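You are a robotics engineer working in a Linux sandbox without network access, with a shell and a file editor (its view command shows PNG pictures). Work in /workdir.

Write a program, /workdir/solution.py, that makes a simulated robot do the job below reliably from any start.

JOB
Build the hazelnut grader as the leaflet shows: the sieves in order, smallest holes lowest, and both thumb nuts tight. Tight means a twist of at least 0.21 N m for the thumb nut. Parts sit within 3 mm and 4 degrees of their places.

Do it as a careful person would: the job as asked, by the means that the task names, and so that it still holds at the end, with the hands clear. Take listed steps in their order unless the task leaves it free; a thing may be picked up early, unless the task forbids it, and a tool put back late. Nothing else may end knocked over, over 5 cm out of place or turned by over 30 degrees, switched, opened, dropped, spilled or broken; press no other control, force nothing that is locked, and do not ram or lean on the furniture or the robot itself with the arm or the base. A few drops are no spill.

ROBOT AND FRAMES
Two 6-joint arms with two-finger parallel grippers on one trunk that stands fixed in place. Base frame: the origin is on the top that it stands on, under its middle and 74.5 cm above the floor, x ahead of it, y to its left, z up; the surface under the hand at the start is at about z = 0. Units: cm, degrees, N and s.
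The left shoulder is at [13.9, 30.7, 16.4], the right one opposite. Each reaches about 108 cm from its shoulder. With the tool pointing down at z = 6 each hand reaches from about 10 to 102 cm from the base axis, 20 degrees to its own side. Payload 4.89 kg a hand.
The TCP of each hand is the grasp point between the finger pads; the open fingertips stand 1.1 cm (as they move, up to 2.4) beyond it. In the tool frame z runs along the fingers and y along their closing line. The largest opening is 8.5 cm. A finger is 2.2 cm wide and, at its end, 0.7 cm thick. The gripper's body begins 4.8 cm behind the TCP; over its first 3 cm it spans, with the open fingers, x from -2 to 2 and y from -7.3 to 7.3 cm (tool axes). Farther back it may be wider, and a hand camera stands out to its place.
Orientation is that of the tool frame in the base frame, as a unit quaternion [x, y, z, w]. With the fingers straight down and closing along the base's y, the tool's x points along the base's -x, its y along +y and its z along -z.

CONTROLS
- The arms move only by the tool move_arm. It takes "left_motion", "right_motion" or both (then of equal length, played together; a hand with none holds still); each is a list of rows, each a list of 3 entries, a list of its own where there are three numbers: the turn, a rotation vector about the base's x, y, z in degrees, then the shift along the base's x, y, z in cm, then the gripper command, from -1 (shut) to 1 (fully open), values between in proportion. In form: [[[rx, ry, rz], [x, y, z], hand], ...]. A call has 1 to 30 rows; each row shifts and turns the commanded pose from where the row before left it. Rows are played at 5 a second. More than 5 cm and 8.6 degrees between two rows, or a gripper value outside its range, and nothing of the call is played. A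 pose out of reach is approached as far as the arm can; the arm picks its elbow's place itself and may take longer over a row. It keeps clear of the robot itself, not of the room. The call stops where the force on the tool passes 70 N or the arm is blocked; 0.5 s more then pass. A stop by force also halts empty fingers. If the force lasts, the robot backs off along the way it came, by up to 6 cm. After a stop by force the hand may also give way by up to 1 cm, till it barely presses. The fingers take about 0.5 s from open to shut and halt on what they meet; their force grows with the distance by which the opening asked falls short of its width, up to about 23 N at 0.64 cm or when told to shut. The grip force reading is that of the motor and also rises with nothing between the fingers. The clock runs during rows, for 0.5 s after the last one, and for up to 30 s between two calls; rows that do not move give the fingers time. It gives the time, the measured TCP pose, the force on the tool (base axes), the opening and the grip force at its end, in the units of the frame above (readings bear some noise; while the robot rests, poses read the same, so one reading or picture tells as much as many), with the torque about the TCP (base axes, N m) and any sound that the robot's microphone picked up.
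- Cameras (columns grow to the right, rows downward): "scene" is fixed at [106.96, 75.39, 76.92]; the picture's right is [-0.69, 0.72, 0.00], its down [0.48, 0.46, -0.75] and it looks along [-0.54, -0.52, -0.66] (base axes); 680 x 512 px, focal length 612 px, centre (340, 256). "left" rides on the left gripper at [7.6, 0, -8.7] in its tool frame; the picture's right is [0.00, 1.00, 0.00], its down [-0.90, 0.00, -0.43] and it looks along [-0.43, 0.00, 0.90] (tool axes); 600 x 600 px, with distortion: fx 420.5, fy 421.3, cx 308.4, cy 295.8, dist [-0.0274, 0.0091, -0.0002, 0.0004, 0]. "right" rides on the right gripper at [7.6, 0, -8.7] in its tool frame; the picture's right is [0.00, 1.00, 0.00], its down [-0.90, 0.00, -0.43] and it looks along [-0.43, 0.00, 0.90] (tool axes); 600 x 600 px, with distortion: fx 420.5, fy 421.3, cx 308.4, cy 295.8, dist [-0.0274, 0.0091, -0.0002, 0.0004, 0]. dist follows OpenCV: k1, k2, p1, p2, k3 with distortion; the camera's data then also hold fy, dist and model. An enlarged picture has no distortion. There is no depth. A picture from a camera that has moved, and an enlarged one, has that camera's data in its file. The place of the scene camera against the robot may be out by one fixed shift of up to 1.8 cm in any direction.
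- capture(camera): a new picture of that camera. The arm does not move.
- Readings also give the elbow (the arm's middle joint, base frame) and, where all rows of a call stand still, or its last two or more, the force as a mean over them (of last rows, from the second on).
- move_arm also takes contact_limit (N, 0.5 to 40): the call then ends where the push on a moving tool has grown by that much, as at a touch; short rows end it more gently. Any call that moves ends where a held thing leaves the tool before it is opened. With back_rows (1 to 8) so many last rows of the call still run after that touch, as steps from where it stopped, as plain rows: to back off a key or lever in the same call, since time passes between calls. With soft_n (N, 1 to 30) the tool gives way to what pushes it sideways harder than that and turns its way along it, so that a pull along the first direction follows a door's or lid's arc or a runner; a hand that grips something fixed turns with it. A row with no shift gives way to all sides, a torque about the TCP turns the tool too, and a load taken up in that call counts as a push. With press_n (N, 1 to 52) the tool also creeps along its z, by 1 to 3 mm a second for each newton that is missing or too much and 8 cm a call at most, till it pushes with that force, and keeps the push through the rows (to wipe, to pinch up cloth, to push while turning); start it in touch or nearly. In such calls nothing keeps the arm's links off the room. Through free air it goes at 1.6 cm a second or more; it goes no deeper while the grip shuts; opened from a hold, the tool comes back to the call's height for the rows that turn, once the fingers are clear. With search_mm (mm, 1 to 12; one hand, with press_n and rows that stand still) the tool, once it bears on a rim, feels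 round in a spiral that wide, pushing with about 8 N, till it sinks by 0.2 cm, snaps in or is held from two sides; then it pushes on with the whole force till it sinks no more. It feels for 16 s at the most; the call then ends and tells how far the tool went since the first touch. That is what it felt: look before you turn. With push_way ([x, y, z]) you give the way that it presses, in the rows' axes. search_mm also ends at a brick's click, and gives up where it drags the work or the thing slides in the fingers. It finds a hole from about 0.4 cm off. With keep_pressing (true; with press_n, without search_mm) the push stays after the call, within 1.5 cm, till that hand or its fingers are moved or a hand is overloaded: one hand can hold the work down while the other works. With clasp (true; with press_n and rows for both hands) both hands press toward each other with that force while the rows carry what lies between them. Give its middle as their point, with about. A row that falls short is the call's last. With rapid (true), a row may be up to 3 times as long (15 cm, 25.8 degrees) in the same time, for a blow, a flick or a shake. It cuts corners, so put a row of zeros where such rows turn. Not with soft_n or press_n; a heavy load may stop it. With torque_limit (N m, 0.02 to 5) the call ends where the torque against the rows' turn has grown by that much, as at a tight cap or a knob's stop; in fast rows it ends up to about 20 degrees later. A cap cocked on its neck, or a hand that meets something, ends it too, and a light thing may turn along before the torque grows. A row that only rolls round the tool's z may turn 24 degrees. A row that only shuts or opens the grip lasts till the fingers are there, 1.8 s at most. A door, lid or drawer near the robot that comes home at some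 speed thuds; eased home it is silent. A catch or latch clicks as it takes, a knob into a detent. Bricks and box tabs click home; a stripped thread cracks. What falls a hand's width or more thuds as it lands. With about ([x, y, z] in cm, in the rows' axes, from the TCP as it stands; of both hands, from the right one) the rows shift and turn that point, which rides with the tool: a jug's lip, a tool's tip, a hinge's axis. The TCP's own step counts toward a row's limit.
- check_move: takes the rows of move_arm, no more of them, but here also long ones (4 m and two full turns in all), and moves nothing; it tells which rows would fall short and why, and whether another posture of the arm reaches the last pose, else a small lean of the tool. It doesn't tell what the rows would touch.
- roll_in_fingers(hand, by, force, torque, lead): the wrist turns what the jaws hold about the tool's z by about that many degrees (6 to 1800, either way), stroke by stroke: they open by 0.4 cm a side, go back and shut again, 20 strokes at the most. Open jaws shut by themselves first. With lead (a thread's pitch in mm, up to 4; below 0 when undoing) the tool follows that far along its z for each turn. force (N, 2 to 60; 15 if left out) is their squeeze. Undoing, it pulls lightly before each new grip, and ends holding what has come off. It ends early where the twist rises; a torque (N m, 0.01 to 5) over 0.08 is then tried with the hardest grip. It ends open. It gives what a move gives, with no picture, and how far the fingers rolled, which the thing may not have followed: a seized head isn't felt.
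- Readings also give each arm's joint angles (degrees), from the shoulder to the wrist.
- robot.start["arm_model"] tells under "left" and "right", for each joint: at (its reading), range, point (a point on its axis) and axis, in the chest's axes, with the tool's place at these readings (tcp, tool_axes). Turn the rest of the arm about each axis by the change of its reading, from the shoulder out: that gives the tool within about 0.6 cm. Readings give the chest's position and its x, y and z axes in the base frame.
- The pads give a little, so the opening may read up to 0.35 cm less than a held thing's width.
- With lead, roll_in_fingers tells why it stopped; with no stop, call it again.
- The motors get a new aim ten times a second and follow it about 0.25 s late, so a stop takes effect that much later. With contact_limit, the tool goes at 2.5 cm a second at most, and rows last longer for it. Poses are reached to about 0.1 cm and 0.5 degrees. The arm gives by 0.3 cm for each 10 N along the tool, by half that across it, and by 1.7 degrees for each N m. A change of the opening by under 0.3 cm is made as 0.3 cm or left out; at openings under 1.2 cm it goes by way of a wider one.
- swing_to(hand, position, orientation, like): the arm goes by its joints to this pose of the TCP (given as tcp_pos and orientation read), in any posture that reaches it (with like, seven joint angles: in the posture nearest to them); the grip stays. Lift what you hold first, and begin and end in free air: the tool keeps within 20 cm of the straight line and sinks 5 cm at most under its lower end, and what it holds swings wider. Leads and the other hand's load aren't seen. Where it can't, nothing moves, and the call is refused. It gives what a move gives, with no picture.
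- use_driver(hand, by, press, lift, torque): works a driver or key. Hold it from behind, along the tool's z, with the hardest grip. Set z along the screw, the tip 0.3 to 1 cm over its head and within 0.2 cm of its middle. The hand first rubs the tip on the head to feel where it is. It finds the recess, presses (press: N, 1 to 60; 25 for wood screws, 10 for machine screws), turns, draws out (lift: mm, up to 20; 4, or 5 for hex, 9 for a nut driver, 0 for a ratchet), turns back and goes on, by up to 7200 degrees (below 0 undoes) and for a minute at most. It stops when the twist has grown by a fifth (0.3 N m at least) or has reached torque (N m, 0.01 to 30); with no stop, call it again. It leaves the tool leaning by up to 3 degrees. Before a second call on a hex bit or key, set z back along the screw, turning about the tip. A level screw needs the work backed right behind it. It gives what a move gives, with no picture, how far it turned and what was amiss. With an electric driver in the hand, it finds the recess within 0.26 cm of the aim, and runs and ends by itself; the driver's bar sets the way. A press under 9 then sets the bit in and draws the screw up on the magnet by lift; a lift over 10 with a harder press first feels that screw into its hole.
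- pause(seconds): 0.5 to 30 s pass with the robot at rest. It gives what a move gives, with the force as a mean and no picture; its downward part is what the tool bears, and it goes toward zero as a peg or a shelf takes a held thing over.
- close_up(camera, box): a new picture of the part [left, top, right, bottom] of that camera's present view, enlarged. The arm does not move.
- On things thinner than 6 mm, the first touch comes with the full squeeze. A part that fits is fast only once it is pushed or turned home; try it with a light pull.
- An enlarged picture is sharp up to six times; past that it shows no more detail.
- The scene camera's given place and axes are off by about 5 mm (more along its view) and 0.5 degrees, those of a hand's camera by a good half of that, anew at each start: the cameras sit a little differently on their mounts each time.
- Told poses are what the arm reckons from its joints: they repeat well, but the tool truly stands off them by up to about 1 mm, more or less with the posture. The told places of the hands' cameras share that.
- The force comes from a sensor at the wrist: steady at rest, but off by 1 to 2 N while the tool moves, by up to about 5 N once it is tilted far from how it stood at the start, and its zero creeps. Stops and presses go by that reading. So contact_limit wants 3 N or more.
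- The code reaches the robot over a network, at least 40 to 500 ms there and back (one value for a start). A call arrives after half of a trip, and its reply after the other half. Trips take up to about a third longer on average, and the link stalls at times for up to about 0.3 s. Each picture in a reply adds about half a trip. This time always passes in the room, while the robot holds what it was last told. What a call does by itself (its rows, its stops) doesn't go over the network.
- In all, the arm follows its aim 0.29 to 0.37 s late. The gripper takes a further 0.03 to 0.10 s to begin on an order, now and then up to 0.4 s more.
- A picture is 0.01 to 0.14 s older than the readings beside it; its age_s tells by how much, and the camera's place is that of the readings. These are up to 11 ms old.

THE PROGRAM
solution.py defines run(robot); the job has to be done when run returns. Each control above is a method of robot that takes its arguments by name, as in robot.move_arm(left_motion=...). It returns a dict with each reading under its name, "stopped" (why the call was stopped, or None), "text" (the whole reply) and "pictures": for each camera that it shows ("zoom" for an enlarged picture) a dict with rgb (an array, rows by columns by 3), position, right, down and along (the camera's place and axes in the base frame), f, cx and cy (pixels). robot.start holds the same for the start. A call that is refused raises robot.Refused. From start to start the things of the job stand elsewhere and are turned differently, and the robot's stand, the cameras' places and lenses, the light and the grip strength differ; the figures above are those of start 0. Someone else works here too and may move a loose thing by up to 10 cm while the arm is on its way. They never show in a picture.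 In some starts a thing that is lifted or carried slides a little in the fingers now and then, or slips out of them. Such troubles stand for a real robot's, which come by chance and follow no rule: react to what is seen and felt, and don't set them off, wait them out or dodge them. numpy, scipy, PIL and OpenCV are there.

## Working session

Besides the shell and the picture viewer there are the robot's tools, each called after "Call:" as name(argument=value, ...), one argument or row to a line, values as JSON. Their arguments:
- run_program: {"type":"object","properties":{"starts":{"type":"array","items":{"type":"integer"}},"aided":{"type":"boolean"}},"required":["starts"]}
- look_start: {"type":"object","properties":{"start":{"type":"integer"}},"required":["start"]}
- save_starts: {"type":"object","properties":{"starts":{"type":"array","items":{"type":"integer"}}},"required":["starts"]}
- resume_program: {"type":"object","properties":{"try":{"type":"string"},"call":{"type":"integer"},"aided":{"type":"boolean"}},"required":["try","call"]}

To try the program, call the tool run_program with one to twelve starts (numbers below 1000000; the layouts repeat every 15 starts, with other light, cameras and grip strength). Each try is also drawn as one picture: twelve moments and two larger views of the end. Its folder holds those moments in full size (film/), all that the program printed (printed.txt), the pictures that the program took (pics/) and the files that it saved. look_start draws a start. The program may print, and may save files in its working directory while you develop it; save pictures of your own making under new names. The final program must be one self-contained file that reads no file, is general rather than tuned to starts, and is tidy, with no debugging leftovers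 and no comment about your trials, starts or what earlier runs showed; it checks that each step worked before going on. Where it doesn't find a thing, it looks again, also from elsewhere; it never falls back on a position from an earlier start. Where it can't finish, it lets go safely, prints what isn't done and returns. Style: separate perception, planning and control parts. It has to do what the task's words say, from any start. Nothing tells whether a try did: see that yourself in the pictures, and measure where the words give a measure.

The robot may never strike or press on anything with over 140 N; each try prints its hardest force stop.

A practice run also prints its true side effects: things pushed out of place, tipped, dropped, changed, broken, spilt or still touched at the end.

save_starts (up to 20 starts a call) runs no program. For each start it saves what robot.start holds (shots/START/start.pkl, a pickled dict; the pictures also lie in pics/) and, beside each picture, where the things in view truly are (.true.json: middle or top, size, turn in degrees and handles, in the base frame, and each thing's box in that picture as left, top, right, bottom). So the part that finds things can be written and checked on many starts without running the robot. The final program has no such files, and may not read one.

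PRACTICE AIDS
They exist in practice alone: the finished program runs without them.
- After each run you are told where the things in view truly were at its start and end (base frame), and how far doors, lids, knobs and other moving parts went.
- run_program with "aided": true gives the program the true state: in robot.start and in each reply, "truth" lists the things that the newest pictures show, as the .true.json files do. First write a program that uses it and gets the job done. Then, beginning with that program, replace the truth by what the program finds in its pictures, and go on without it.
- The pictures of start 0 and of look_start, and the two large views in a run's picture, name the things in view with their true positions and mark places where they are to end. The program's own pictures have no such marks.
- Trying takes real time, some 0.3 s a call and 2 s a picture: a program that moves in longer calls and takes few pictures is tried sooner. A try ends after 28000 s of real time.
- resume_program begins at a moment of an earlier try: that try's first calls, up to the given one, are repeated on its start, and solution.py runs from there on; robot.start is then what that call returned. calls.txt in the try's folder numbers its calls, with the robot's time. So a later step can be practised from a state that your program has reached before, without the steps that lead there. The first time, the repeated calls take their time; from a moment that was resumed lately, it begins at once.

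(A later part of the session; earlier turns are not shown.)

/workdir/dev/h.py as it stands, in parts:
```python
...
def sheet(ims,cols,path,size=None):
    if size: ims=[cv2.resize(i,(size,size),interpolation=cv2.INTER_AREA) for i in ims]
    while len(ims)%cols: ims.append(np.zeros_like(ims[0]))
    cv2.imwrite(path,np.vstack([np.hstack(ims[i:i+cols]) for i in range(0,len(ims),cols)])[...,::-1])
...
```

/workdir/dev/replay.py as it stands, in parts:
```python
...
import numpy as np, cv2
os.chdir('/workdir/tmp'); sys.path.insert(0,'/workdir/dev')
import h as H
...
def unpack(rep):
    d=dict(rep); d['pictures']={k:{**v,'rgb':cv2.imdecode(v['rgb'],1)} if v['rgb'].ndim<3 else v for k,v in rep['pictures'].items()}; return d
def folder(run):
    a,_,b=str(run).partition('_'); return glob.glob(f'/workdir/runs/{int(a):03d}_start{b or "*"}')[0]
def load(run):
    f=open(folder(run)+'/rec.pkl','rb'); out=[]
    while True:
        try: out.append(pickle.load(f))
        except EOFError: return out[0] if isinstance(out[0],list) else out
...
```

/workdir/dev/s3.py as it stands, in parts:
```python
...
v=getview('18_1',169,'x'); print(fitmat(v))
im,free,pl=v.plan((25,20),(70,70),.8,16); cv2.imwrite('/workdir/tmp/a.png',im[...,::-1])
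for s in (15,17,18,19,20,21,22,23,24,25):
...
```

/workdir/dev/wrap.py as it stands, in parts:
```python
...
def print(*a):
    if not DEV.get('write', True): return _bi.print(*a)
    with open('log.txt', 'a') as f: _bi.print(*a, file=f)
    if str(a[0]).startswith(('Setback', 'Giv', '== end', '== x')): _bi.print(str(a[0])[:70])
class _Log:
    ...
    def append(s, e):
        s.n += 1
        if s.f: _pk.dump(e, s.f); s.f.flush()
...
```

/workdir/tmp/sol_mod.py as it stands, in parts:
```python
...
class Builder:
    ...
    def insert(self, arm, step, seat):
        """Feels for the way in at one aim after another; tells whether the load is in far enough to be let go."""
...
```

```bash
cd /workdir && python dev/replay.py 21_31 52 75 pan | cut -c1-200 | grep -v "move_" ; cat > dev/pic.py <<'EOF'
# pic.py cols size run:i ...
import sys; sys.path.insert(0,'/workdir/dev')
from replay import *
ims=[]; logs={}
for a in sys.argv[3:]:
    run,i=a.split(':'); logs.setdefault(run,None); logs[run]=logs[run] or load(run)
    for j in i.split(','):
        im=list(unpack(logs[run][int(j)][2])['pictures'].values())[0]['rgb']; im=cv2.resize(im,(int(sys.argv[2]),)*2,interpolation=cv2.INTER_AREA)
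        cv2.putText(im,f'{run}:{j}',(4,14),0,.5,(255,255,0),1); ims.append(im)
H.sheet(ims,int(sys.argv[1]),'/workdir/tmp/a.png')
EOF
```

```text
52 close_up r [0, 153, 376, 529] [('catch pan', [60.4, -4.2, 4.2], 88.0, 0, [2.7, 5.7])]
58 capture l  [('catch pan', [57.8, 9.2, 2.3], 95.0, 11, [-0.2, 4.8])]
60 close_up l [291, 121, 429, 260] [('catch pan', [57.8, 9.2, 2.3], 95.0, 11, [-0.2, 4.8])]
62 close_up l [185, 122, 323, 260] [('catch pan', [57.8, 9.2, 2.3], 95.0, 11, [-0.2, 4.8])]
64 close_up l [0, 0, 600, 600] [('catch pan', [57.8, 9.2, 2.3], 95.0, 11, [-0.2, 4.8])]
65 close_up l [241, 37, 397, 193] [('catch pan', [57.8, 9.2, 2.3], 95.0, 11, [-0.2, 4.8])]
66 close_up l [108, 40, 256, 189] [('catch pan', [57.8, 9.2, 2.3], 95.0, 11, [-0.2, 4.8])]
67 close_up l [125, 178, 259, 311] [('catch pan', [57.8, 9.2, 2.3], 95.0, 11, [-0.2, 4.8])]
68 close_up l [251, 179, 383, 311] [('catch pan', [57.8, 9.2, 2.3], 95.0, 11, [-0.2, 4.8])]
71 close_up r [0, 0, 600, 600] [('catch pan', [57.8, 9.2, 2.3], 95.0, 11, [-0.2, 4.8])]
72 close_up r [130, 25, 287, 182] [('catch pan', [57.8, 9.2, 2.3], 95.0, 11, [-0.2, 4.8])]
73 close_up r [361, 33, 516, 188] [('catch pan', [57.8, 9.2, 2.3], 95.0, 11, [-0.2, 4.8])]
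74 close_up r [252, 152, 386, 286] [('catch pan', [57.8, 9.2, 2.3], 95.0, 11, [-0.2, 4.8])]
75 close_up r [161, 245, 283, 367] [('catch pan', [57.8, 9.2, 2.3], 95.0, 11, [-0.2, 4.8])]
```

```bash
cd /workdir && python dev/replay.py 21_31 56 130 | cut -c1-60 | awk '{printf "%s %s %s %s %s %s %s|", $1,$2,$3,$4,$5,$6,$7}' | cut -c1-2500; python dev/pic.py 3 400 21_31:58,64,71,78,82,85
```

```text
56 move_ r 124.4 [41.98, -30.01, 37.93]|57 move_ l 127.1 [43.99, 14.96, 38.0]|58 capture l    |59 move_ l 130.8 [47.66, 10.86, 32.99]|60 close_up l [291, 121, 429, 260]|61 move_ l 132.9 [47.6, 19.87, 33.04]|62 close_up l [185, 122, 323, 260]|63 move_ l 136.9 [43.98, 45.96, 37.98]|64 close_up l [0, 0, 600, 600]|65 close_up l [241, 37, 397, 193]|66 close_up l [108, 40, 256, 189]|67 close_up l [125, 178, 259, 311]|68 close_up l [251, 179, 383, 311]|69 move_ r 151.8 [41.98, -30.01, 37.93]|70 move_ r 153.9 [43.98, -16.06, 38.06]|71 close_up r [0, 0, 600, 600]|72 close_up r [130, 25, 287, 182]|73 close_up r [361, 33, 516, 188]|74 close_up r [252, 152, 386, 286]|75 close_up r [161, 245, 283, 367]|76 move_ l 170.5 [44.03, 14.95, 38.03]|77 close_up l [0, 0, 600, 600]|78 close_up l [195, 242, 317, 364]|79 move_ l 176.1 [49.94, 65.95, 37.97]|80 close_up l [0, 0, 600, 600]|81 move_ r 180.1 [50.01, -38.11, 38.05]|82 close_up r [0, 0, 600, 600]|83 move_ l 184.5 [54.02, 29.93, 38.12]|84 close_up l [0, 0, 600, 600]|85 move_ l 188.4 [41.95, 55.96, 38.05]|86 move_ r 191.5 [53.92, 0.01, 37.87]|87 close_up r [0, 0, 600, 600]|88 close_up r [327, 137, 464, 274]|89 move_ r 196.3 [42.01, -30.12, 37.96]|90 move_ l 198.8 [36.97, 32.04, 38.05]|91 close_up l [0, 0, 600, 600]|92 move_ l 202.6 [42.05, 55.89, 38.06]|93 move_ r 205.3 [36.98, -2.01, 37.95]|94 close_up r [0, 0, 600, 600]|95 close_up r [339, 286,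 459, 406]|96 move_ r 210.1 [41.97, -30.06, 38.09]|97 move_ l 213.4 [43.9, 14.99, 38.03]|98 capture l    |99 move_ l 217.1 [47.61, 10.88, 32.98]|100 close_up l [291, 120, 430, 258]|101 move_ l 219.2 [47.64, 19.85, 33.02]|102 close_up l [187, 119, 325, 258]|103 move_ l 223.1 [44.0, 45.93, 37.99]|104 close_up l [0, 0, 600, 600]|105 close_up l [242, 34, 398, 191]|106 close_up l [108, 37, 257, 186]|107 close_up l [126, 175, 260, 309]|108 close_up l [252, 177, 384, 309]|109 move_ r 238.5 [43.92, -15.99, 37.99]|110 close_up r [0, 0, 600, 600]|111 close_up r [129, 25, 286, 182]|112 close_up r [360, 34, 515, 189]|113 close_up r [252, 152, 386, 287]|114 close_up r [161, 246, 282, 368]|115 move_ l 254.7 [43.97, 15.05, 38.04]|116 close_up l [0, 0, 600, 600]|117 close_up l [195, 240, 317, 362]|118 move_ l 260.6 [49.97, 65.95, 38.06]|119 close_up l [0, 0, 600, 600]|120 move_ r 264.6 [50.03, -38.09, 38.01]|121 close_up r [0, 0, 600, 600]|122 move_ l 269.2 [53.94, 29.87, 37.99]|123 close_up l [0, 0, 600, 600]|124 move_ l 273.4 [42.02, 55.94, 37.96]|125 move_ r 276.5 [53.98, -0.11, 37.92]|126 closeTraceback (most recent call last):
  File "/workdir/dev/pic.py", line 8, in <module>
    im=list(unpack(logs[run][int(j)][2])['pictures'].values())[0]['rgb']; im=cv2.resize(im,(int(sys.argv[2]),)*2,interpolation=cv2.INTER_AREA)
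       ~~~~~~~~~~~~~~~~~~~~~~~~~~~~~~~~~~~~~~~~~~~~~~~~~~~~~~~^^^
IndexError: list index out of range
```

```bash
cd /workdir && python dev/pic.py 3 400 21_31:77,78,88
```

```text
(no output)
```

View /workdir/tmp/a.png

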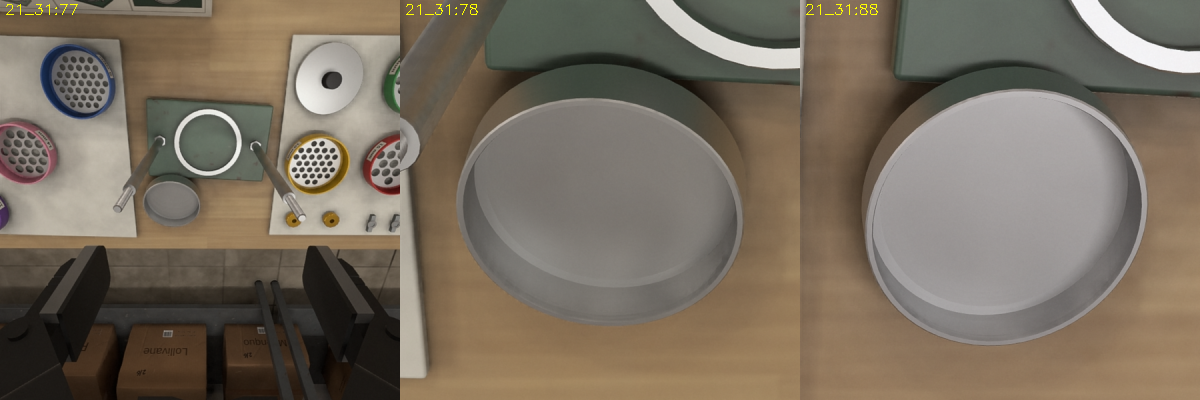

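```bash
cd /workdir && cat > dev/s5.py <<'EOF'
import sys,re; sys.path.insert(0,'/workdir/dev')
from replay import *
for run in sys.argv[1:]:
    log=load(run); txt=open(folder(run)+'/log.txt').read()
    ev=[(int(m[1]),m[2],'nat') for m in re.finditer(r'stop (\d+) .*left the tool.*\nSetback: the (.*) slipped',txt)]+[(int(m[2])-1,m[1],'drop') for m in re.finditer(r'DROP ([a-z ]+) \d+ \[.*\] (\d+)',txt)]
    for i,name,how in sorted(ev):
        side='left' if 'left_motion' in log[i][1] else 'right'; seen={}
        for j in range(i+1,min(i+28,len(log))):
            if log[j][0]=='move_arm' and min(log[j][2]['left_tcp_pos'][2],log[j][2]['right_tcp_pos'][2])<6: break
            for t in log[j][2].get('truth',[]):
                if t['name'].endswith(name.split()[-1]): seen[tuple(t['centre'])]=t
        before={tuple(np.round(t['centre'])) for _,_,r in log[:i-3] for t in r.get('truth',[]) if t['tilt']<3}
        print(run,how,name,i,np.round(log[i][2][side+'_tcp_pos']),'->',[(t['centre'],t['tilt']) for c,t in seen.items() if tuple(np.round(c)) not in before or t['tilt']>3])
EOF
python dev/s5.py 8_1 13_1 14_15 14_18 14_24 14_25 21_26 21_27 21_28 21_29 21_30 21_31 21_32 21_33 21_34 21_35 21_36 21_37 2>&1 | cut -c1-150 | sort -k3,4 -s; tail -12 runs/014_start15/log.txt | cut -c1-150
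```

```text
    log=load(run); txt=open(folder(run)+'/log.txt').read()
                       ~~~~^^^^^^^^^^^^^^^^^^^^^^^^
FileNotFoundError: [Errno 2] No such file or directory: '/workdir/runs/008_start1/log.txt'
  File "/workdir/dev/s5.py", line 4, in <module>
Traceback (most recent call last):
  File "solution.py", line 1315, in install
    self.set_down(arm, step, self.take(arm, part, step))
                             ~~~~~~~~~^^^^^^^^^^^^^^^^^
  File "solution.py", line 1268, in take
    grip, yaw = self.reach_around(arm, part, step)
                ~~~~~~~~~~~~~~~~~^^^^^^^^^^^^^^^^^
  File "solution.py", line 1261, in reach_around
    raise Setback(f"the {kind.name} is no longer under the fingers")
<run_path>.Setback: the catch pan is no longer under the fingers

== x call 91 t 224.8
```

```bash
cd /workdir && python dev/s5.py 14_15 14_18 14_24 14_25 21_26 21_27 21_28 21_29 21_30 21_31 21_32 21_33 21_34 21_35 21_36 21_37 2>&1 | cut -c1-150 | sort -k3,4 -s; grep "Setback" runs/014_start15/log.txt | cut -c1-100
```

```text
                                                                                              ~^^^^^^^^
KeyError: 'tilt'
    before={tuple(np.round(t['centre'])) for _,_,r in log[:i-3] for t in r.get('truth',[]) if t['tilt']<3}
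14_15 nat catch pan 80 [53. -2. 33.] -> [([55.6, -3.4, 2.3], 0)]
21_31 nat catch pan 53 [60.  0. 26.] -> [([57.8, 9.2, 2.3], 11)]
21_26 nat clamp bar 314 [43. 58. 22.] -> []
21_26 nat clamp bar 337 [43. 58. 18.] -> []
21_27 nat lid 277 [39. 31. 33.] -> []
14_25 nat lid 398 [38. 33. 28.] -> [([37.8, 33.4, 2.2], 0)]
  File "/workdir/dev/s5.py", line 12, in <module>
Traceback (most recent call last):
14_18 nat rubber buffer 292 [53. 29. 33.] -> [([55.0, 33.8, 1.4], 0)]
21_27 drop rubber buffer 420 [51. 55. 28.] -> [([51.6, 54.9, 1.4], 0)]
21_29 drop rubber buffer 349 [49. 50. 33.] -> [([49.8, 54.4, 1.4], 0)]
21_30 drop rubber buffer 321 [49. 50. 33.] -> [([49.4, 53.2, 1.4], 0)]
21_33 drop rubber buffer 320 [53. 58. 25.] -> []
21_27 nat sieve 181 [48. -0. 33.] -> [([44.7, -6.3, 2.3], 0)]
21_26 nat sieve 216 [ 43. -14.  31.] -> [([48.6, -14.5, 2.3], 0)]
14_25 nat sieve 218 [54. 26. 33.] -> [([50.9, 33.3, 2.3], 0)]
21_27 nat sieve 231 [55. 50. 19.] -> [([53.2, 49.2, 2.3], 0)]
21_26 nat sieve 75 [42. -3. 21.] -> [([40.3, -3.2, 2.3], 0)]
14_24 nat thumb nut 420 [59. 31. 33.] -> []
21_26 drop thumb nut 785 [50. 31. 33.] -> [([50.8, 30.7, 1.5], 0)]
21_27 drop thumb nut 693 [46. 19. 33.] -> [([46.8, 21.3, 23.8], 0)]
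21_28 drop thumb nut 767 [48. 23. 33.] -> [([49.1, 26.4, 1.7], 14)]
21_29 drop thumb nut 628 [52. 32. 27.] -> [([53.7, 32.9, 2.1], 90)]
21_30 drop thumb nut 620 [53. 32. 26.] -> []
21_33 drop thumb nut 670 [47. 18. 33.] -> [([166.0, -26.1, -73.2], 90)]
21_32 drop washer 384 [49. 36. 33.] -> [([48.9, 40.5, 0.9], 0)]
21_28 drop washer 407 [49. 38. 33.] -> [([48.8, 36.3, 0.9], 180)]
21_33 drop washer 409 [55. 46. 23.] -> [([56.6, 46.8, 0.9], 180)]
21_30 drop washer 418 [49. 45. 33.] -> [([49.8, 50.6, 0.9], 0)]
21_29 drop washer 438 [49. 45. 33.] -> [([49.9, 51.0, 0.9], 0)]
21_26 drop washer 491 [49. 33. 33.] -> [([49.1, 36.8, 0.9], 0)]
21_27 drop washer 509 [55. 46. 23.] -> [([56.5, 46.4, 0.9], 0)]
Setback: the catch pan is no longer under the fingers.
Setback: the catch pan slipped out of the fingers.
    raise Setback(f"the {kind.name} is no longer under the fingers")
<run_path>.Setback: the catch pan is no longer under the fingers
```

```bash
cd /workdir && sed -i "s/if t\['tilt'\]<3}/if t.get('tilt',9)<3}/" dev/s5.py && python dev/s5.py 21_33 21_34 21_35 21_36 21_37 2>&1 | cut -c1-150 | sort -k3,4 -s; python dev/replay.py 14_15 44 91 pan | cut -c1-170 | tail -42 | grep -v "move_ l"
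```

```text
21_35 nat clamp bar 269 [50.  8. 33.] -> [([60.5, 2.8, 1.3], 7)]
21_33 drop rubber buffer 320 [53. 58. 25.] -> []
21_35 drop rubber buffer 406 [51. 58. 30.] -> [([52.8, 57.8, 1.4], 0)]
21_35 nat rubber buffer 436 [47. 25. 33.] -> [([47.0, 29.8, 1.4], 0)]
21_36 drop rubber buffer 319 [51. 58. 30.] -> [([53.0, 58.1, 1.4], 0)]
21_37 drop rubber buffer 320 [51. 58. 31.] -> [([53.0, 57.9, 1.4], 0)]
21_33 drop thumb nut 670 [47. 18. 33.] -> [([166.0, -26.1, -73.2], 90)]
21_34 drop thumb nut 560 [57. 31. 18.] -> [([64.2, 29.6, 1.5], 180)]
21_35 drop thumb nut 700 [47. 21. 33.] -> [([41.3, 47.5, 1.5], 180)]
21_36 drop thumb nut 588 [48. 27. 33.] -> []
21_37 drop thumb nut 634 [48. 26. 33.] -> [([49.3, 31.0, 1.5], 0)]
21_34 drop washer 381 [51. 46. 31.] -> [([53.3, 55.3, 0.9], 0)]
21_36 drop washer 408 [57. 46. 18.] -> [([59.2, 46.4, 0.9], 0)]
21_33 drop washer 409 [55. 46. 23.] -> [([56.6, 46.8, 0.9], 180)]
21_37 drop washer 409 [57. 46. 18.] -> [([60.1, 46.0, 0.9], 180)]
21_35 drop washer 528 [57. 47. 18.] -> [([59.9, 47.5, 0.9], 0)]
50 move_ r 124.8 [59.49, -9.23, 32.93] yaw -9.9 tilt 0.2 w 2.24 F [-0.4, 0.0, -0.1] T [0.01, -0.04, 0.0]  [('catch pan', [57.4, -4.0, 2.3], 93.0, 0, [0.8, 3.7])]
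51 move_ r 128.0 [41.97, -30.01, 37.92] yaw 0.0 tilt 0.1 w 2.24 F [-0.3, 0.4, 0.0] T [-0.04, -0.03, 0.0]  [('catch pan', [57.4, -4.0, 2.3], 93.0, 0, [0.8, 3.7])]
53 capture l  [('catch pan', [57.4, -4.0, 2.3], 93.0, 0, [0.8, 3.7])]
55 close_up l [235, 115, 374, 254] [('catch pan', [57.4, -4.0, 2.3], 93.0, 0, [0.8, 3.7])]
57 close_up l [0, 0, 600, 600] [('catch pan', [57.4, -4.0, 2.3], 93.0, 0, [0.8, 3.7])]
58 close_up l [104, 34, 253, 184] [('catch pan', [57.4, -4.0, 2.3], 93.0, 0, [0.8, 3.7])]
59 close_up l [237, 30, 395, 188] [('catch pan', [57.4, -4.0, 2.3], 93.0, 0, [0.8, 3.7])]
60 close_up l [123, 173, 257, 307] [('catch pan', [57.4, -4.0, 2.3], 93.0, 0, [0.8, 3.7])]
61 close_up l [248, 173, 381, 306] [('catch pan', [57.4, -4.0, 2.3], 93.0, 0, [0.8, 3.7])]
62 move_ r 158.2 [41.99, -30.0, 37.92] yaw 0.1 tilt 0.1 w 8.51 F [0.0, 0.6, -0.1] T [-0.07, 0.0, 0.02]  [('catch pan', [57.4, -4.0, 2.3], 93.0, 0, [0.8, 3.7])]
63 move_ r 160.5 [44.02, -16.02, 38.03] yaw 0.1 tilt 0.1 w 8.51 F [-0.3, -0.2, 0.1] T [0.05, -0.05, 0.01]  [('catch pan', [57.4, -4.0, 2.3], 93.0, 0, [0.8, 3.7])]
64 close_up r [0, 0, 600, 600] [('catch pan', [57.4, -4.0, 2.3], 93.0, 0, [0.8, 3.7])]
65 close_up r [240, 164, 373, 297] [('catch pan', [57.4, -4.0, 2.3], 93.0, 0, [0.8, 3.7])]
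66 close_up r [340, 40, 494, 194] [('catch pan', [57.4, -4.0, 2.3], 93.0, 0, [0.8, 3.7])]
67 close_up r [114, 50, 265, 201] [('catch pan', [57.4, -4.0, 2.3], 93.0, 0, [0.8, 3.7])]
68 close_up r [158, 261, 278, 381] [('catch pan', [57.4, -4.0, 2.3], 93.0, 0, [0.8, 3.7])]
69 close_up r [346, 231, 471, 356] [('catch pan', [57.4, -4.0, 2.3], 93.0, 0, [0.8, 3.7])]
70 move_ r 182.3 [44.02, -16.03, 38.03] yaw 0.1 tilt 0.2 w 2.2 F [-0.4, -0.1, 0.0] T [0.03, -0.07, 0.01]  [('catch pan', [57.4, -4.0, 2.3], 93.0, 0, [0.8, 3.7])]
71 move_ r 185.8 [56.53, -8.79, 13.8] yaw -9.9 tilt 0.1 w 2.2 F [-0.4, 0.3, 0.5] T [-0.03, -0.04, 0.01]  [('catch pan', [57.4, -4.0, 2.3], 93.0, 0, [0.8, 3.7])]
72 close_up r [277, 134, 526, 383] [('catch pan', [57.4, -4.0, 2.3], 93.0, 0, [0.8, 3.7])]
73 move_ r 188.7 [56.44, -8.76, 7.98] yaw -9.9 tilt 0.1 w 2.2 F [-0.5, 0.1, 0.2] T [0.0, -0.05, 0.01]  [('catch pan', [57.4, -4.0, 2.3], 93.0, 0, [0.8, 3.7])]
74 move_ r 190.8 [56.54, -8.78, 6.75] yaw -9.9 tilt 0.1 w 2.2 F [-0.2, 0.1, 0.1] T [-0.02, -0.02, 0.01]  [('catch pan', [57.4, -4.0, 2.3], 93.0, 0, [0.8, 3.7])]
75 close_up r [259, 153, 600, 494] [('catch pan', [57.4, -4.0, 2.3], 93.0, 0, [0.8, 3.7])]
76 move_ r 193.7 [56.54, -8.81, 4.68] yaw -9.9 tilt 0.1 w 2.2 F [-0.4, 0.1, 0.7] T [-0.01, -0.07, 0.01]  [('catch pan', [57.4, -4.0, 2.3], 93.0, 0, [0.8, 3.7])]
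77 move_ r 195.3 [56.54, -8.81, 4.69] yaw -9.9 tilt 0.2 w 0.27 F [-1.1, 0.0, 1.5] T [-0.04, 0.02, 0.02]  [('catch pan', [57.3, -4.0, 2.3], 93.0, 0, [0.8, 3.7])]
78 move_ r 197.6 [56.52, -8.82, 6.73] yaw -9.9 tilt 0.2 w 0.27 F [0.0, 0.0, -1.8] T [-0.06, 0.01, 0.01]  [('catch pan', [57.3, -4.1, 4.2], 93.0, 0, [2.8, 5.7])]
79 close_up r [227, 168, 600, 541] [('catch pan', [57.3, -4.1, 4.2], 93.0, 0, [2.8, 5.7])]
80 move_ r 201.7 [53.06, -2.28, 32.98] yaw -35.3 tilt 0.2 w 0.0 F [-0.3, -0.3, 0.0] T [0.05, -0.03, 0.03] stopped in row 14 (right hand): the held thing left the tool [('
81 move_ r 205.0 [42.02, -30.01, 37.99] yaw -0.2 tilt 0.0 w 0.0 F [-0.6, 0.9, -0.1] T [-0.1, -0.05, 0.0]  [('catch pan', [55.6, -3.4, 2.3], 79.0, 0, [0.8, 3.7])]
83 capture l  [('catch pan', [55.6, -3.4, 2.3], 79.0, 0, [0.8, 3.7])]
85 close_up l [235, 116, 374, 255] [('catch pan', [55.6, -3.4, 2.3], 79.0, 0, [0.8, 3.7])]
88 close_up l [280, 126, 534, 381] [('catch pan', [55.6, -3.4, 2.3], 79.0, 0, [0.8, 3.7])]
91 close_up l [262, 149, 600, 486] [('catch pan', [55.6, -3.4, 2.3], 79.0, 0, [0.8, 3.7])]
```

```bash
cd /workdir && for s in 34 30 35; do echo "--- $s"; sed -n '/DROP thumb/,$p' runs/021_start$s/log.txt | grep -v "screw\|twist" | cut -c1-230 | head -18; done; python dev/replay.py 21_34 561 700 nut | grep "move_ l" | awk '$7+0<8' | sed 's/F \[.*T \[[^]]*\]//' | cut -c1-200 | head -30
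```

```text
--- 34
   DROP thumb nut 3 [56.55, 31.39, 17.98] 561
Setback: the thumb nut slipped out of the fingers.
   over [-0.26  0.42 -0.57] 1.8 0.13 0.55
Setback: the thumb nut won't stand up.
   over [-0.15 -0.47 -0.87] 6.1 0.16 0.55
Setback: the thumb nut won't stand up.
   over [-0.25  0.45 -1.01] 2.6 0.14 0.55
Giving up the thumb nut won't stand up
== f15 call 708 t 1561.7
== end call 711 t 1572.4
--- 30
   DROP thumb nut 6 [53.26, 31.57, 25.52] 621
Setback: the thumb nut slipped out of the fingers.
   over [-0.28  0.24 -0.67] 1.5 0.13 0.55
Setback: a thumb nut is nowhere to be seen.
   over [-0.04  0.01  0.05] 2.2 0.11 0.55
Setback: a thumb nut is nowhere to be seen.
   over [-0.19  0.34 -0.88] 0.5 0.14 0.55
   tip [51.8 33.3  1.4] [ 0. -0. -1.] [(array([51.2, 33.3,  3.6]), 0, 35, 1.5), (array([52. , 33.5,  3. ]), 0, 50, 1.5)]
   tip [50.2 34.   2.1] [-1.  0. -0.] [(array([50.2, 34. ,  4. ]), -1, 0, 1.5), (array([52. , 33.5,  3. ]), 0, 50, 1.5)]
   down [-0.06  0.02  0.77] 0.0 True True
   placed [-0.02  0.02  0.68] 0.6 0.69
   placed [-0.08  0.03 -0.02] 1.5 0.59
== 16 call 894 t 2093.5
   placed [-0.11  0.04  0.03] 0.6 0.69
== end call 936 t 2217.4
--- 35
   DROP thumb nut 12 [46.82, 21.44, 33.01] 701
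Setback: the thumb nut slipped out of the fingers.
   over [ 0.06  0.29 -0.76] 0.8 0.1 0.55
Setback: a thumb nut is nowhere to be seen.
   over [ 0.12  0.27 -0.82] 3.0 0.11 0.55
Setback: a thumb nut is nowhere to be seen.
   over [ 0.07  0.36 -0.94] 5.9 0.13 0.55
Giving up a thumb nut is nowhere to be seen
== f15 call 954 t 1996.1
== end call 956 t 2019.5
```

```bash
cd /workdir && wc -l src/*.py && cat src/a_head.py
```

```text
  351 src/a_head.py
  459 src/b_perception.py
  253 src/c_planning.py
  606 src/d_control.py
 1669 total
"""Builds the hazelnut grader: pan, sieves by hole size, lid, bar, buffers, washers, thumb nuts.

Lengths are in cm, angles in degrees, forces in N. Poses are 4x4 matrices in the base frame.
The file has four parts: geometry, perception, planning and control.
"""
import itertools
from dataclasses import dataclass, replace
from typing import Callable

import cv2
import numpy as np
from scipy.optimize import least_squares
from scipy.spatial.transform import Rotation

# ======================================================================================
# Geometry: poses, the gripper and the parts of the kit
# ======================================================================================

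X, Y, Z = np.eye(3)
DOWN = np.diag([-1.0, 1.0, -1.0])  # the tool's axes with the fingers down and no yaw
FULL_OPENING = 8.5

BENCH, MAT, WASHER_REST, STAND_PLATE = 0.0, 0.8, 1.6, 1.6  # heights that parts lie on
RING_TOP = 2.3
SIEVE_PITCH = 2.2  # what each sieve adds to the stack
SIEVE_FLOOR = 1.87  # depth of the perforated plate under the rim
POST_OFFSET, POST_RADIUS, POST_SHOULDER, POST_TIP = 7.8, 0.64, 22.1, 26.1
THREAD_PITCH = 0.125
SIEVE_COUNT = 7
MAT_SIDE = 33.9  # of the square mat that the small parts are laid out on
WORK_AREA = np.array([[20.0, -50.0], [78.0, 80.0]])  # where parts are looked for


def turn(vector):
    """The rotation matrix of a rotation vector in degrees."""
    return Rotation.from_rotvec(vector, degrees=True).as_matrix()


def turn_vector(matrix):
    return Rotation.from_matrix(matrix).as_rotvec(degrees=True)


def pose(place, axes=np.eye(3)):
    matrix = np.eye(4)
    matrix[:3, :3], matrix[:3, 3] = axes, place
    return matrix


def upright(place, yaw=0.0):
    return pose(place, turn(yaw * Z))


def tool_down(place, yaw=0.0):
    return pose(place, turn(yaw * Z) @ DOWN)


def shifted(frame, shift):
    return pose(frame[:3, 3] + shift, frame[:3, :3])


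def at_height(frame, height):
    return shifted(frame, (height - frame[2, 3]) * Z)


def inverse(frame):
    return np.linalg.inv(frame)


def transform(frame, points):
    return np.asarray(points) @ frame[:3, :3].T + frame[:3, 3]


def heading(yaw):
    return turn(yaw * Z) @ X


def wrapped(angle, period=360.0):
    return (angle + period / 2) % period - period / 2


def yaw_of(frame):
    return float(np.degrees(np.arctan2(frame[1, 0], frame[0, 0])))


def tilt_of(frame):
    """The angle between the frame's z axis and the vertical, either way up."""
    return float(np.degrees(np.arccos(min(1.0, abs(frame[2, 2])))))


def swing(source, target):
    """The smallest rotation that takes one unit vector to another."""
    axis = np.cross(source, target)
    sine = np.linalg.norm(axis)
    if sine < 1e-9:
        return np.eye(3)
    return turn(axis / sine * np.degrees(np.arctan2(sine, source @ target)))


def plan_distance(first, second):
    return float(np.linalg.norm(first[:2, 3] - second[:2, 3]))


def fingertip(opening):
    """How far the fingertips stand beyond the TCP; the fingers swing on links."""
    return float(np.sqrt(5.7 ** 2 - (opening / 2 - 0.6) ** 2) - 3.3)


# An edge is an array of rows [point, tangent] in a part's own frame, whose origin is the middle
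# of the part's top. An outline gives the edges that can be seen from an eye in that frame.

def circle(radius, height, count, centre=0.0, flute=0.0):
    """An anticlockwise circle about a point of the x axis; flute gives it twelve waves."""
    angle = (np.arange(count) + 0.5) * 2 * np.pi / count
    outward = np.column_stack([np.cos(angle), np.sin(angle), 0 * angle])
    points = radius * (1 + flute * np.cos(12 * angle))[:, None] * outward + centre * X + height * Z
    tangents = np.cross(Z, outward) - (12 * flute * np.sin(12 * angle))[:, None] * outward
    return np.stack([points, tangents], axis=1)


def line(start, end, count):
    start, end = np.array(start, float), np.array(end, float)
    points = start + ((np.arange(count) + 0.5) / count)[:, None] * (end - start)
    return np.stack([points, np.tile((end - start) / np.linalg.norm(end - start), (count, 1))], axis=1)


def rectangle(length, width, height, spacing):
    corners = [np.array([a * length / 2, b * width / 2, height]) for a, b in ((1, 1), (-1, 1), (-1, -1), (1, -1))]
    return np.concatenate([line(a, b, int(np.linalg.norm(b - a) / spacing))
                           for a, b in zip(corners, corners[1:] + corners[:1])])


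def wall_in_view(edge, eye):
    return np.sum(np.cross(edge[:, 1], Z) * (eye - edge[:, 0]), axis=1) > 0


def near_side(edge, eye):
    return edge[wall_in_view(edge, eye)]


def far_side(edge, eye):
    return edge[~wall_in_view(edge, eye)]


def sight_radius(edge, eye, height, centre=0.0):
    """How far from a vertical axis the lines of sight to an edge pass a given height."""
    points = edge[:, 0]
    crossing = points + (eye - points) * ((height - points[:, 2]) / (eye[2] - points[:, 2]))[:, None]
    return np.hypot(crossing[:, 0] - centre, crossing[:, 1])


def seen_through(edge, eye, radius, centre=0.0):
    return edge[sight_radius(edge, eye, 0.0, centre) < radius]


def seen_past(edge, eye, radius, low, high):
    """The part of an edge that a column on the z axis leaves in view."""
    hidden = np.zeros(len(edge), bool)
    for height in np.linspace(low, high, 16):
        hidden |= (edge[:, 0, 2] <= height) & (sight_radius(edge, eye, height) < radius)
    return edge[~hidden]


def seen_round(edge, eye, sections, bore):
    """The part of an edge that a bored solid leaves in view; its sections are rows of radius, top and bottom."""
    sight = (eye - edge[:, 0]) / np.linalg.norm(eye - edge[:, 0], axis=1, keepdims=True)
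    points = edge[:, None, 0] + np.arange(0.1, 3, 0.1)[:, None] * sight[:, None]
    radius, height = np.hypot(points[..., 0], points[..., 1]), points[..., 2]
    inside = np.any([(radius < outer - 0.05) & (height < top - 0.03) & (height > bottom + 0.03)
                     for outer, top, bottom in sections], axis=0) & (radius > bore + 0.05)
    return edge[~inside.any(axis=1)]


def silhouette(points, eye, count):
    """The edge round a convex body, in even steps as an eye sees it."""
    local = (points - eye) @ swing(Z, eye / np.linalg.norm(eye))
    flat = local[:, :2] / local[:, 2:]
    loop = cv2.convexHull(flat.astype(np.float32), returnPoints=False)[:, 0]
    loop = np.append(loop, loop[0])
    lengths = np.append(0, np.cumsum(np.linalg.norm(np.diff(flat[loop], axis=0), axis=1)))
    stops = np.column_stack([np.interp(np.linspace(0, lengths[-1], count + 1), lengths, each) for each in points[loop].T])
    steps = np.diff(stops, axis=0)
    return np.stack([stops[:-1] + steps / 2, steps / np.linalg.norm(steps, axis=1, keepdims=True)], axis=1)


def flanks(radius, low, high, count, eye, centre=0.0):
    """The two straight sides of a vertical cylinder's silhouette."""
    toward = np.array([eye[0] - centre, eye[1], 0.0])
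    distance = max(np.linalg.norm(toward), radius * 1.01)
    feet = [centre * X + turn(side * np.degrees(np.arccos(radius / distance)) * Z) @ toward * radius / distance
            for side in (-1, 1)]
    return np.concatenate([line(foot + low * Z, foot + high * Z, count) for foot in feet])


def narrowed(outline, across, share):
    """An outline that is squeezed to a share of its width along one direction."""
    squeeze = np.eye(3) - (1 - share) * np.outer(across, across)
    return lambda eye: [edge @ squeeze for edge in outline(eye)]


def pan_outline(eye):
    return [circle(4.99, 0, 120), circle(4.75, 0, 100), near_side(circle(4.99, -SIEVE_PITCH, 120), eye)]


def sieve_outline(eye):
    return pan_outline(eye) + [seen_through(circle(4.32, -SIEVE_FLOOR, 120), eye, 4.7)]


def lid_outline(eye):
    return [seen_past(circle(4.95, -1.72, 140), eye, 1.3, -1.7, 0), far_side(circle(1.2, -0.15, 60), eye),
            near_side(circle(1.2, -1.72, 60), eye), flanks(1.2, -1.6, -0.2, 8, eye)]


def bar_outline(eye):
    edges = [rectangle(18.4, 2.2, 0, 0.25), near_side(rectangle(18.4, 2.2, -1.0, 0.5), eye)]
    for centre in (-POST_OFFSET, POST_OFFSET):
        edges += [circle(0.49, 0, 36, centre), seen_through(circle(0.49, -1.0, 24, centre), eye, 0.45, centre)]
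    return edges


def washer_outline(eye):
    return [circle(0.8, 0, 80), circle(0.434, 0, 60), near_side(circle(0.8, -0.17, 40), eye),
            seen_through(circle(0.434, -0.17, 30), eye, 0.39)]


def washer_rest_outline(eye):
    """The narrow block that a washer lies on, in the washer's frame."""
    return [seen_past(rectangle(3.6, 0.8, -0.2, 0.1), eye, 0.9, -0.2, 0)]


def buffer_outline(eye):
    """Black rubber shows little but its silhouette. This outline holds from any side."""
    rims = [circle(radius, height, 60) for radius, height in ((0.925, 0.0), (1.0, -0.075), (1.0, -1.025), (0.925, -1.1))]
    bores = [circle(0.454, height, 18) for height, side in ((0.0, 1), (-1.1, -1))
             if side * (eye[2] - height) > 0.3 * np.linalg.norm(eye)]
    return [silhouette(np.concatenate(rims)[:, 0], eye, 110)] + bores


def nut_outline(eye):
    """A fluted disc with chamfers, on a hub. This outline holds from any side."""
    edges = [circle(radius, height, count, flute=0.022) for radius, height, count in
             ((1.403, -0.075, 120), (1.325, 0.0, 48), (0.435, 0.0, 48), (1.403, -0.925, 96), (1.325, -1.0, 48))]
    edges += [circle(0.78, -1.0, 40), circle(0.78, -1.33, 60), circle(0.435, -1.4, 36),
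              flanks(1.403, -0.9, -0.1, 12, eye), flanks(0.78, -1.3, -1.05, 4, eye)]
    return [seen_round(np.concatenate(edges), eye, [(1.403, 0.0, -1.0), (0.78, 0.0, -1.4)], 0.435)]


def post_outline(eye, covered_to=POST_SHOULDER):
    """A post's threaded end, about the middle of its tip, above whatever is already on it."""
    return [circle(0.3, 0, 32), far_side(circle(0.395, -0.19, 32), eye),
            flanks(0.395, covered_to + 0.1 - POST_TIP, -0.25, 24, eye)]


def mat_outline(eye):
    return [rectangle(MAT_SIDE, MAT_SIDE, 0, 0.7)]


def corner_outline(eye):
    """A mat's edges near a corner; the x axis points out along the diagonal."""
    return [line((-0.8, side * 0.8, 0), (-2.2, side * 2.2, 0), 30) for side in (-1, 1)]


def stand_outline(eye, stack_top=0.0):
    """The stand about the middle of its foot, with a stack of the given height on it."""
    edges = [rectangle(20.0, 12.7, STAND_PLATE - 0.1, 0.7)]
    for centre in (-POST_OFFSET, POST_OFFSET):
        edges += [flanks(POST_RADIUS, 3.0, POST_SHOULDER - 0.2, 30, eye, centre),
                  flanks(0.395, POST_SHOULDER + 0.3, POST_TIP - 0.25, 12, eye, centre),
                  circle(0.3, POST_TIP, 8, centre)]
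    if stack_top > RING_TOP:
        return [seen_past(edge, eye, 5.2, RING_TOP, stack_top) for edge in edges]
    return edges + [circle(5.42, RING_TOP, 80), circle(4.7, RING_TOP, 80)]


@dataclass(frozen=True)
class Kind:
    """What is known of one kind of part."""
    name: str
    outline: Callable
    height: float
    radius: float
    grip_width: float = 0.0  # the opening when it is held
    grip_depth: float = 0.0  # how far the fingertips reach under its top
    period: float = 0.0  # the yaw after which its outline repeats; 0 if it is round
    spigot: float = 0.0  # how deep it nests in the part below
    rest: float = MAT  # the height that it is laid out at
    grip_to: float = 0.0  # the opening that is asked for; rubber must stay round

    @property
    def small(self):
        return self.radius < 2

    @property
    def overhang(self):
        """How far the fingertips reach under its foot."""
        return max(0.0, self.grip_depth - self.height)

    def is_held(self, opening):
        return max(0.5 * self.grip_width, self.grip_to + 0.1, self.grip_width - 0.45) < opening < self.grip_width + 0.25

    def hull(self):
        """Points that span the part."""
        points = np.concatenate(self.outline(1000 * Z))[:, 0]
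        return np.vstack([points, points * [1, 1, 0] - self.height * Z])


STAND = Kind("stand", stand_outline, 0.0, 10.0, period=180.0, rest=BENCH)
SQUARE_MAT = Kind("mat", mat_outline, MAT, MAT_SIDE / 2, period=90.0, rest=BENCH)
PAN = Kind("catch pan", pan_outline, 2.9, 5.0, 0.4, 1.4, spigot=0.7)
SIEVE = Kind("sieve", sieve_outline, 2.9, 5.0, 0.4, 1.4, spigot=0.7)
LID = Kind("lid", lid_outline, 2.7, 5.0, 2.4, 1.4, spigot=0.7)
BAR = Kind("clamp bar", bar_outline, 1.0, 9.3, 2.2, 0.75, period=180.0)
BUFFER = Kind("rubber buffer", buffer_outline, 1.1, 1.0, 2.0, 0.85, grip_to=1.55)
WASHER = Kind("washer", washer_outline, 0.17, 0.8, 1.6, 0.55, rest=WASHER_REST)
REST = Kind("washer rest", washer_rest_outline, 0.8, 1.8)
NUT = Kind("thumb nut", nut_outline, 1.4, 1.4, 2.8, 1.05, period=30.0)
GROUPS = ((SIEVE, PAN, LID), (BAR,), (BUFFER, WASHER, NUT))  # kinds that are looked for together


@dataclass(eq=False)
class Part:
    kind: Kind
    frame: np.ndarray
    support: float = 1.0
    holes: float = 0.0  # a sieve's hole diameter

    @property
    def fallen(self):
        return self.frame[2, 2] < 0.7

    @property
    def span(self):
        return transform(self.frame, self.kind.hull())

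    @property
    def foot(self):
        """The height of what it lies on."""
        return float(self.span[:, 2].min())

    @property
    def on_rest(self):
        return self.kind is WASHER and abs(self.foot - WASHER_REST) < 0.4

    @property
    def lies_flat(self):
        """Whether it is a washer with no room under its rim."""
        return self.kind is WASHER and self.foot < MAT + 0.4

    @property
    def middle(self):
        """The middle of what the fingers hold of a small part."""
        return transform(self.frame, -0.5 * Z)
```

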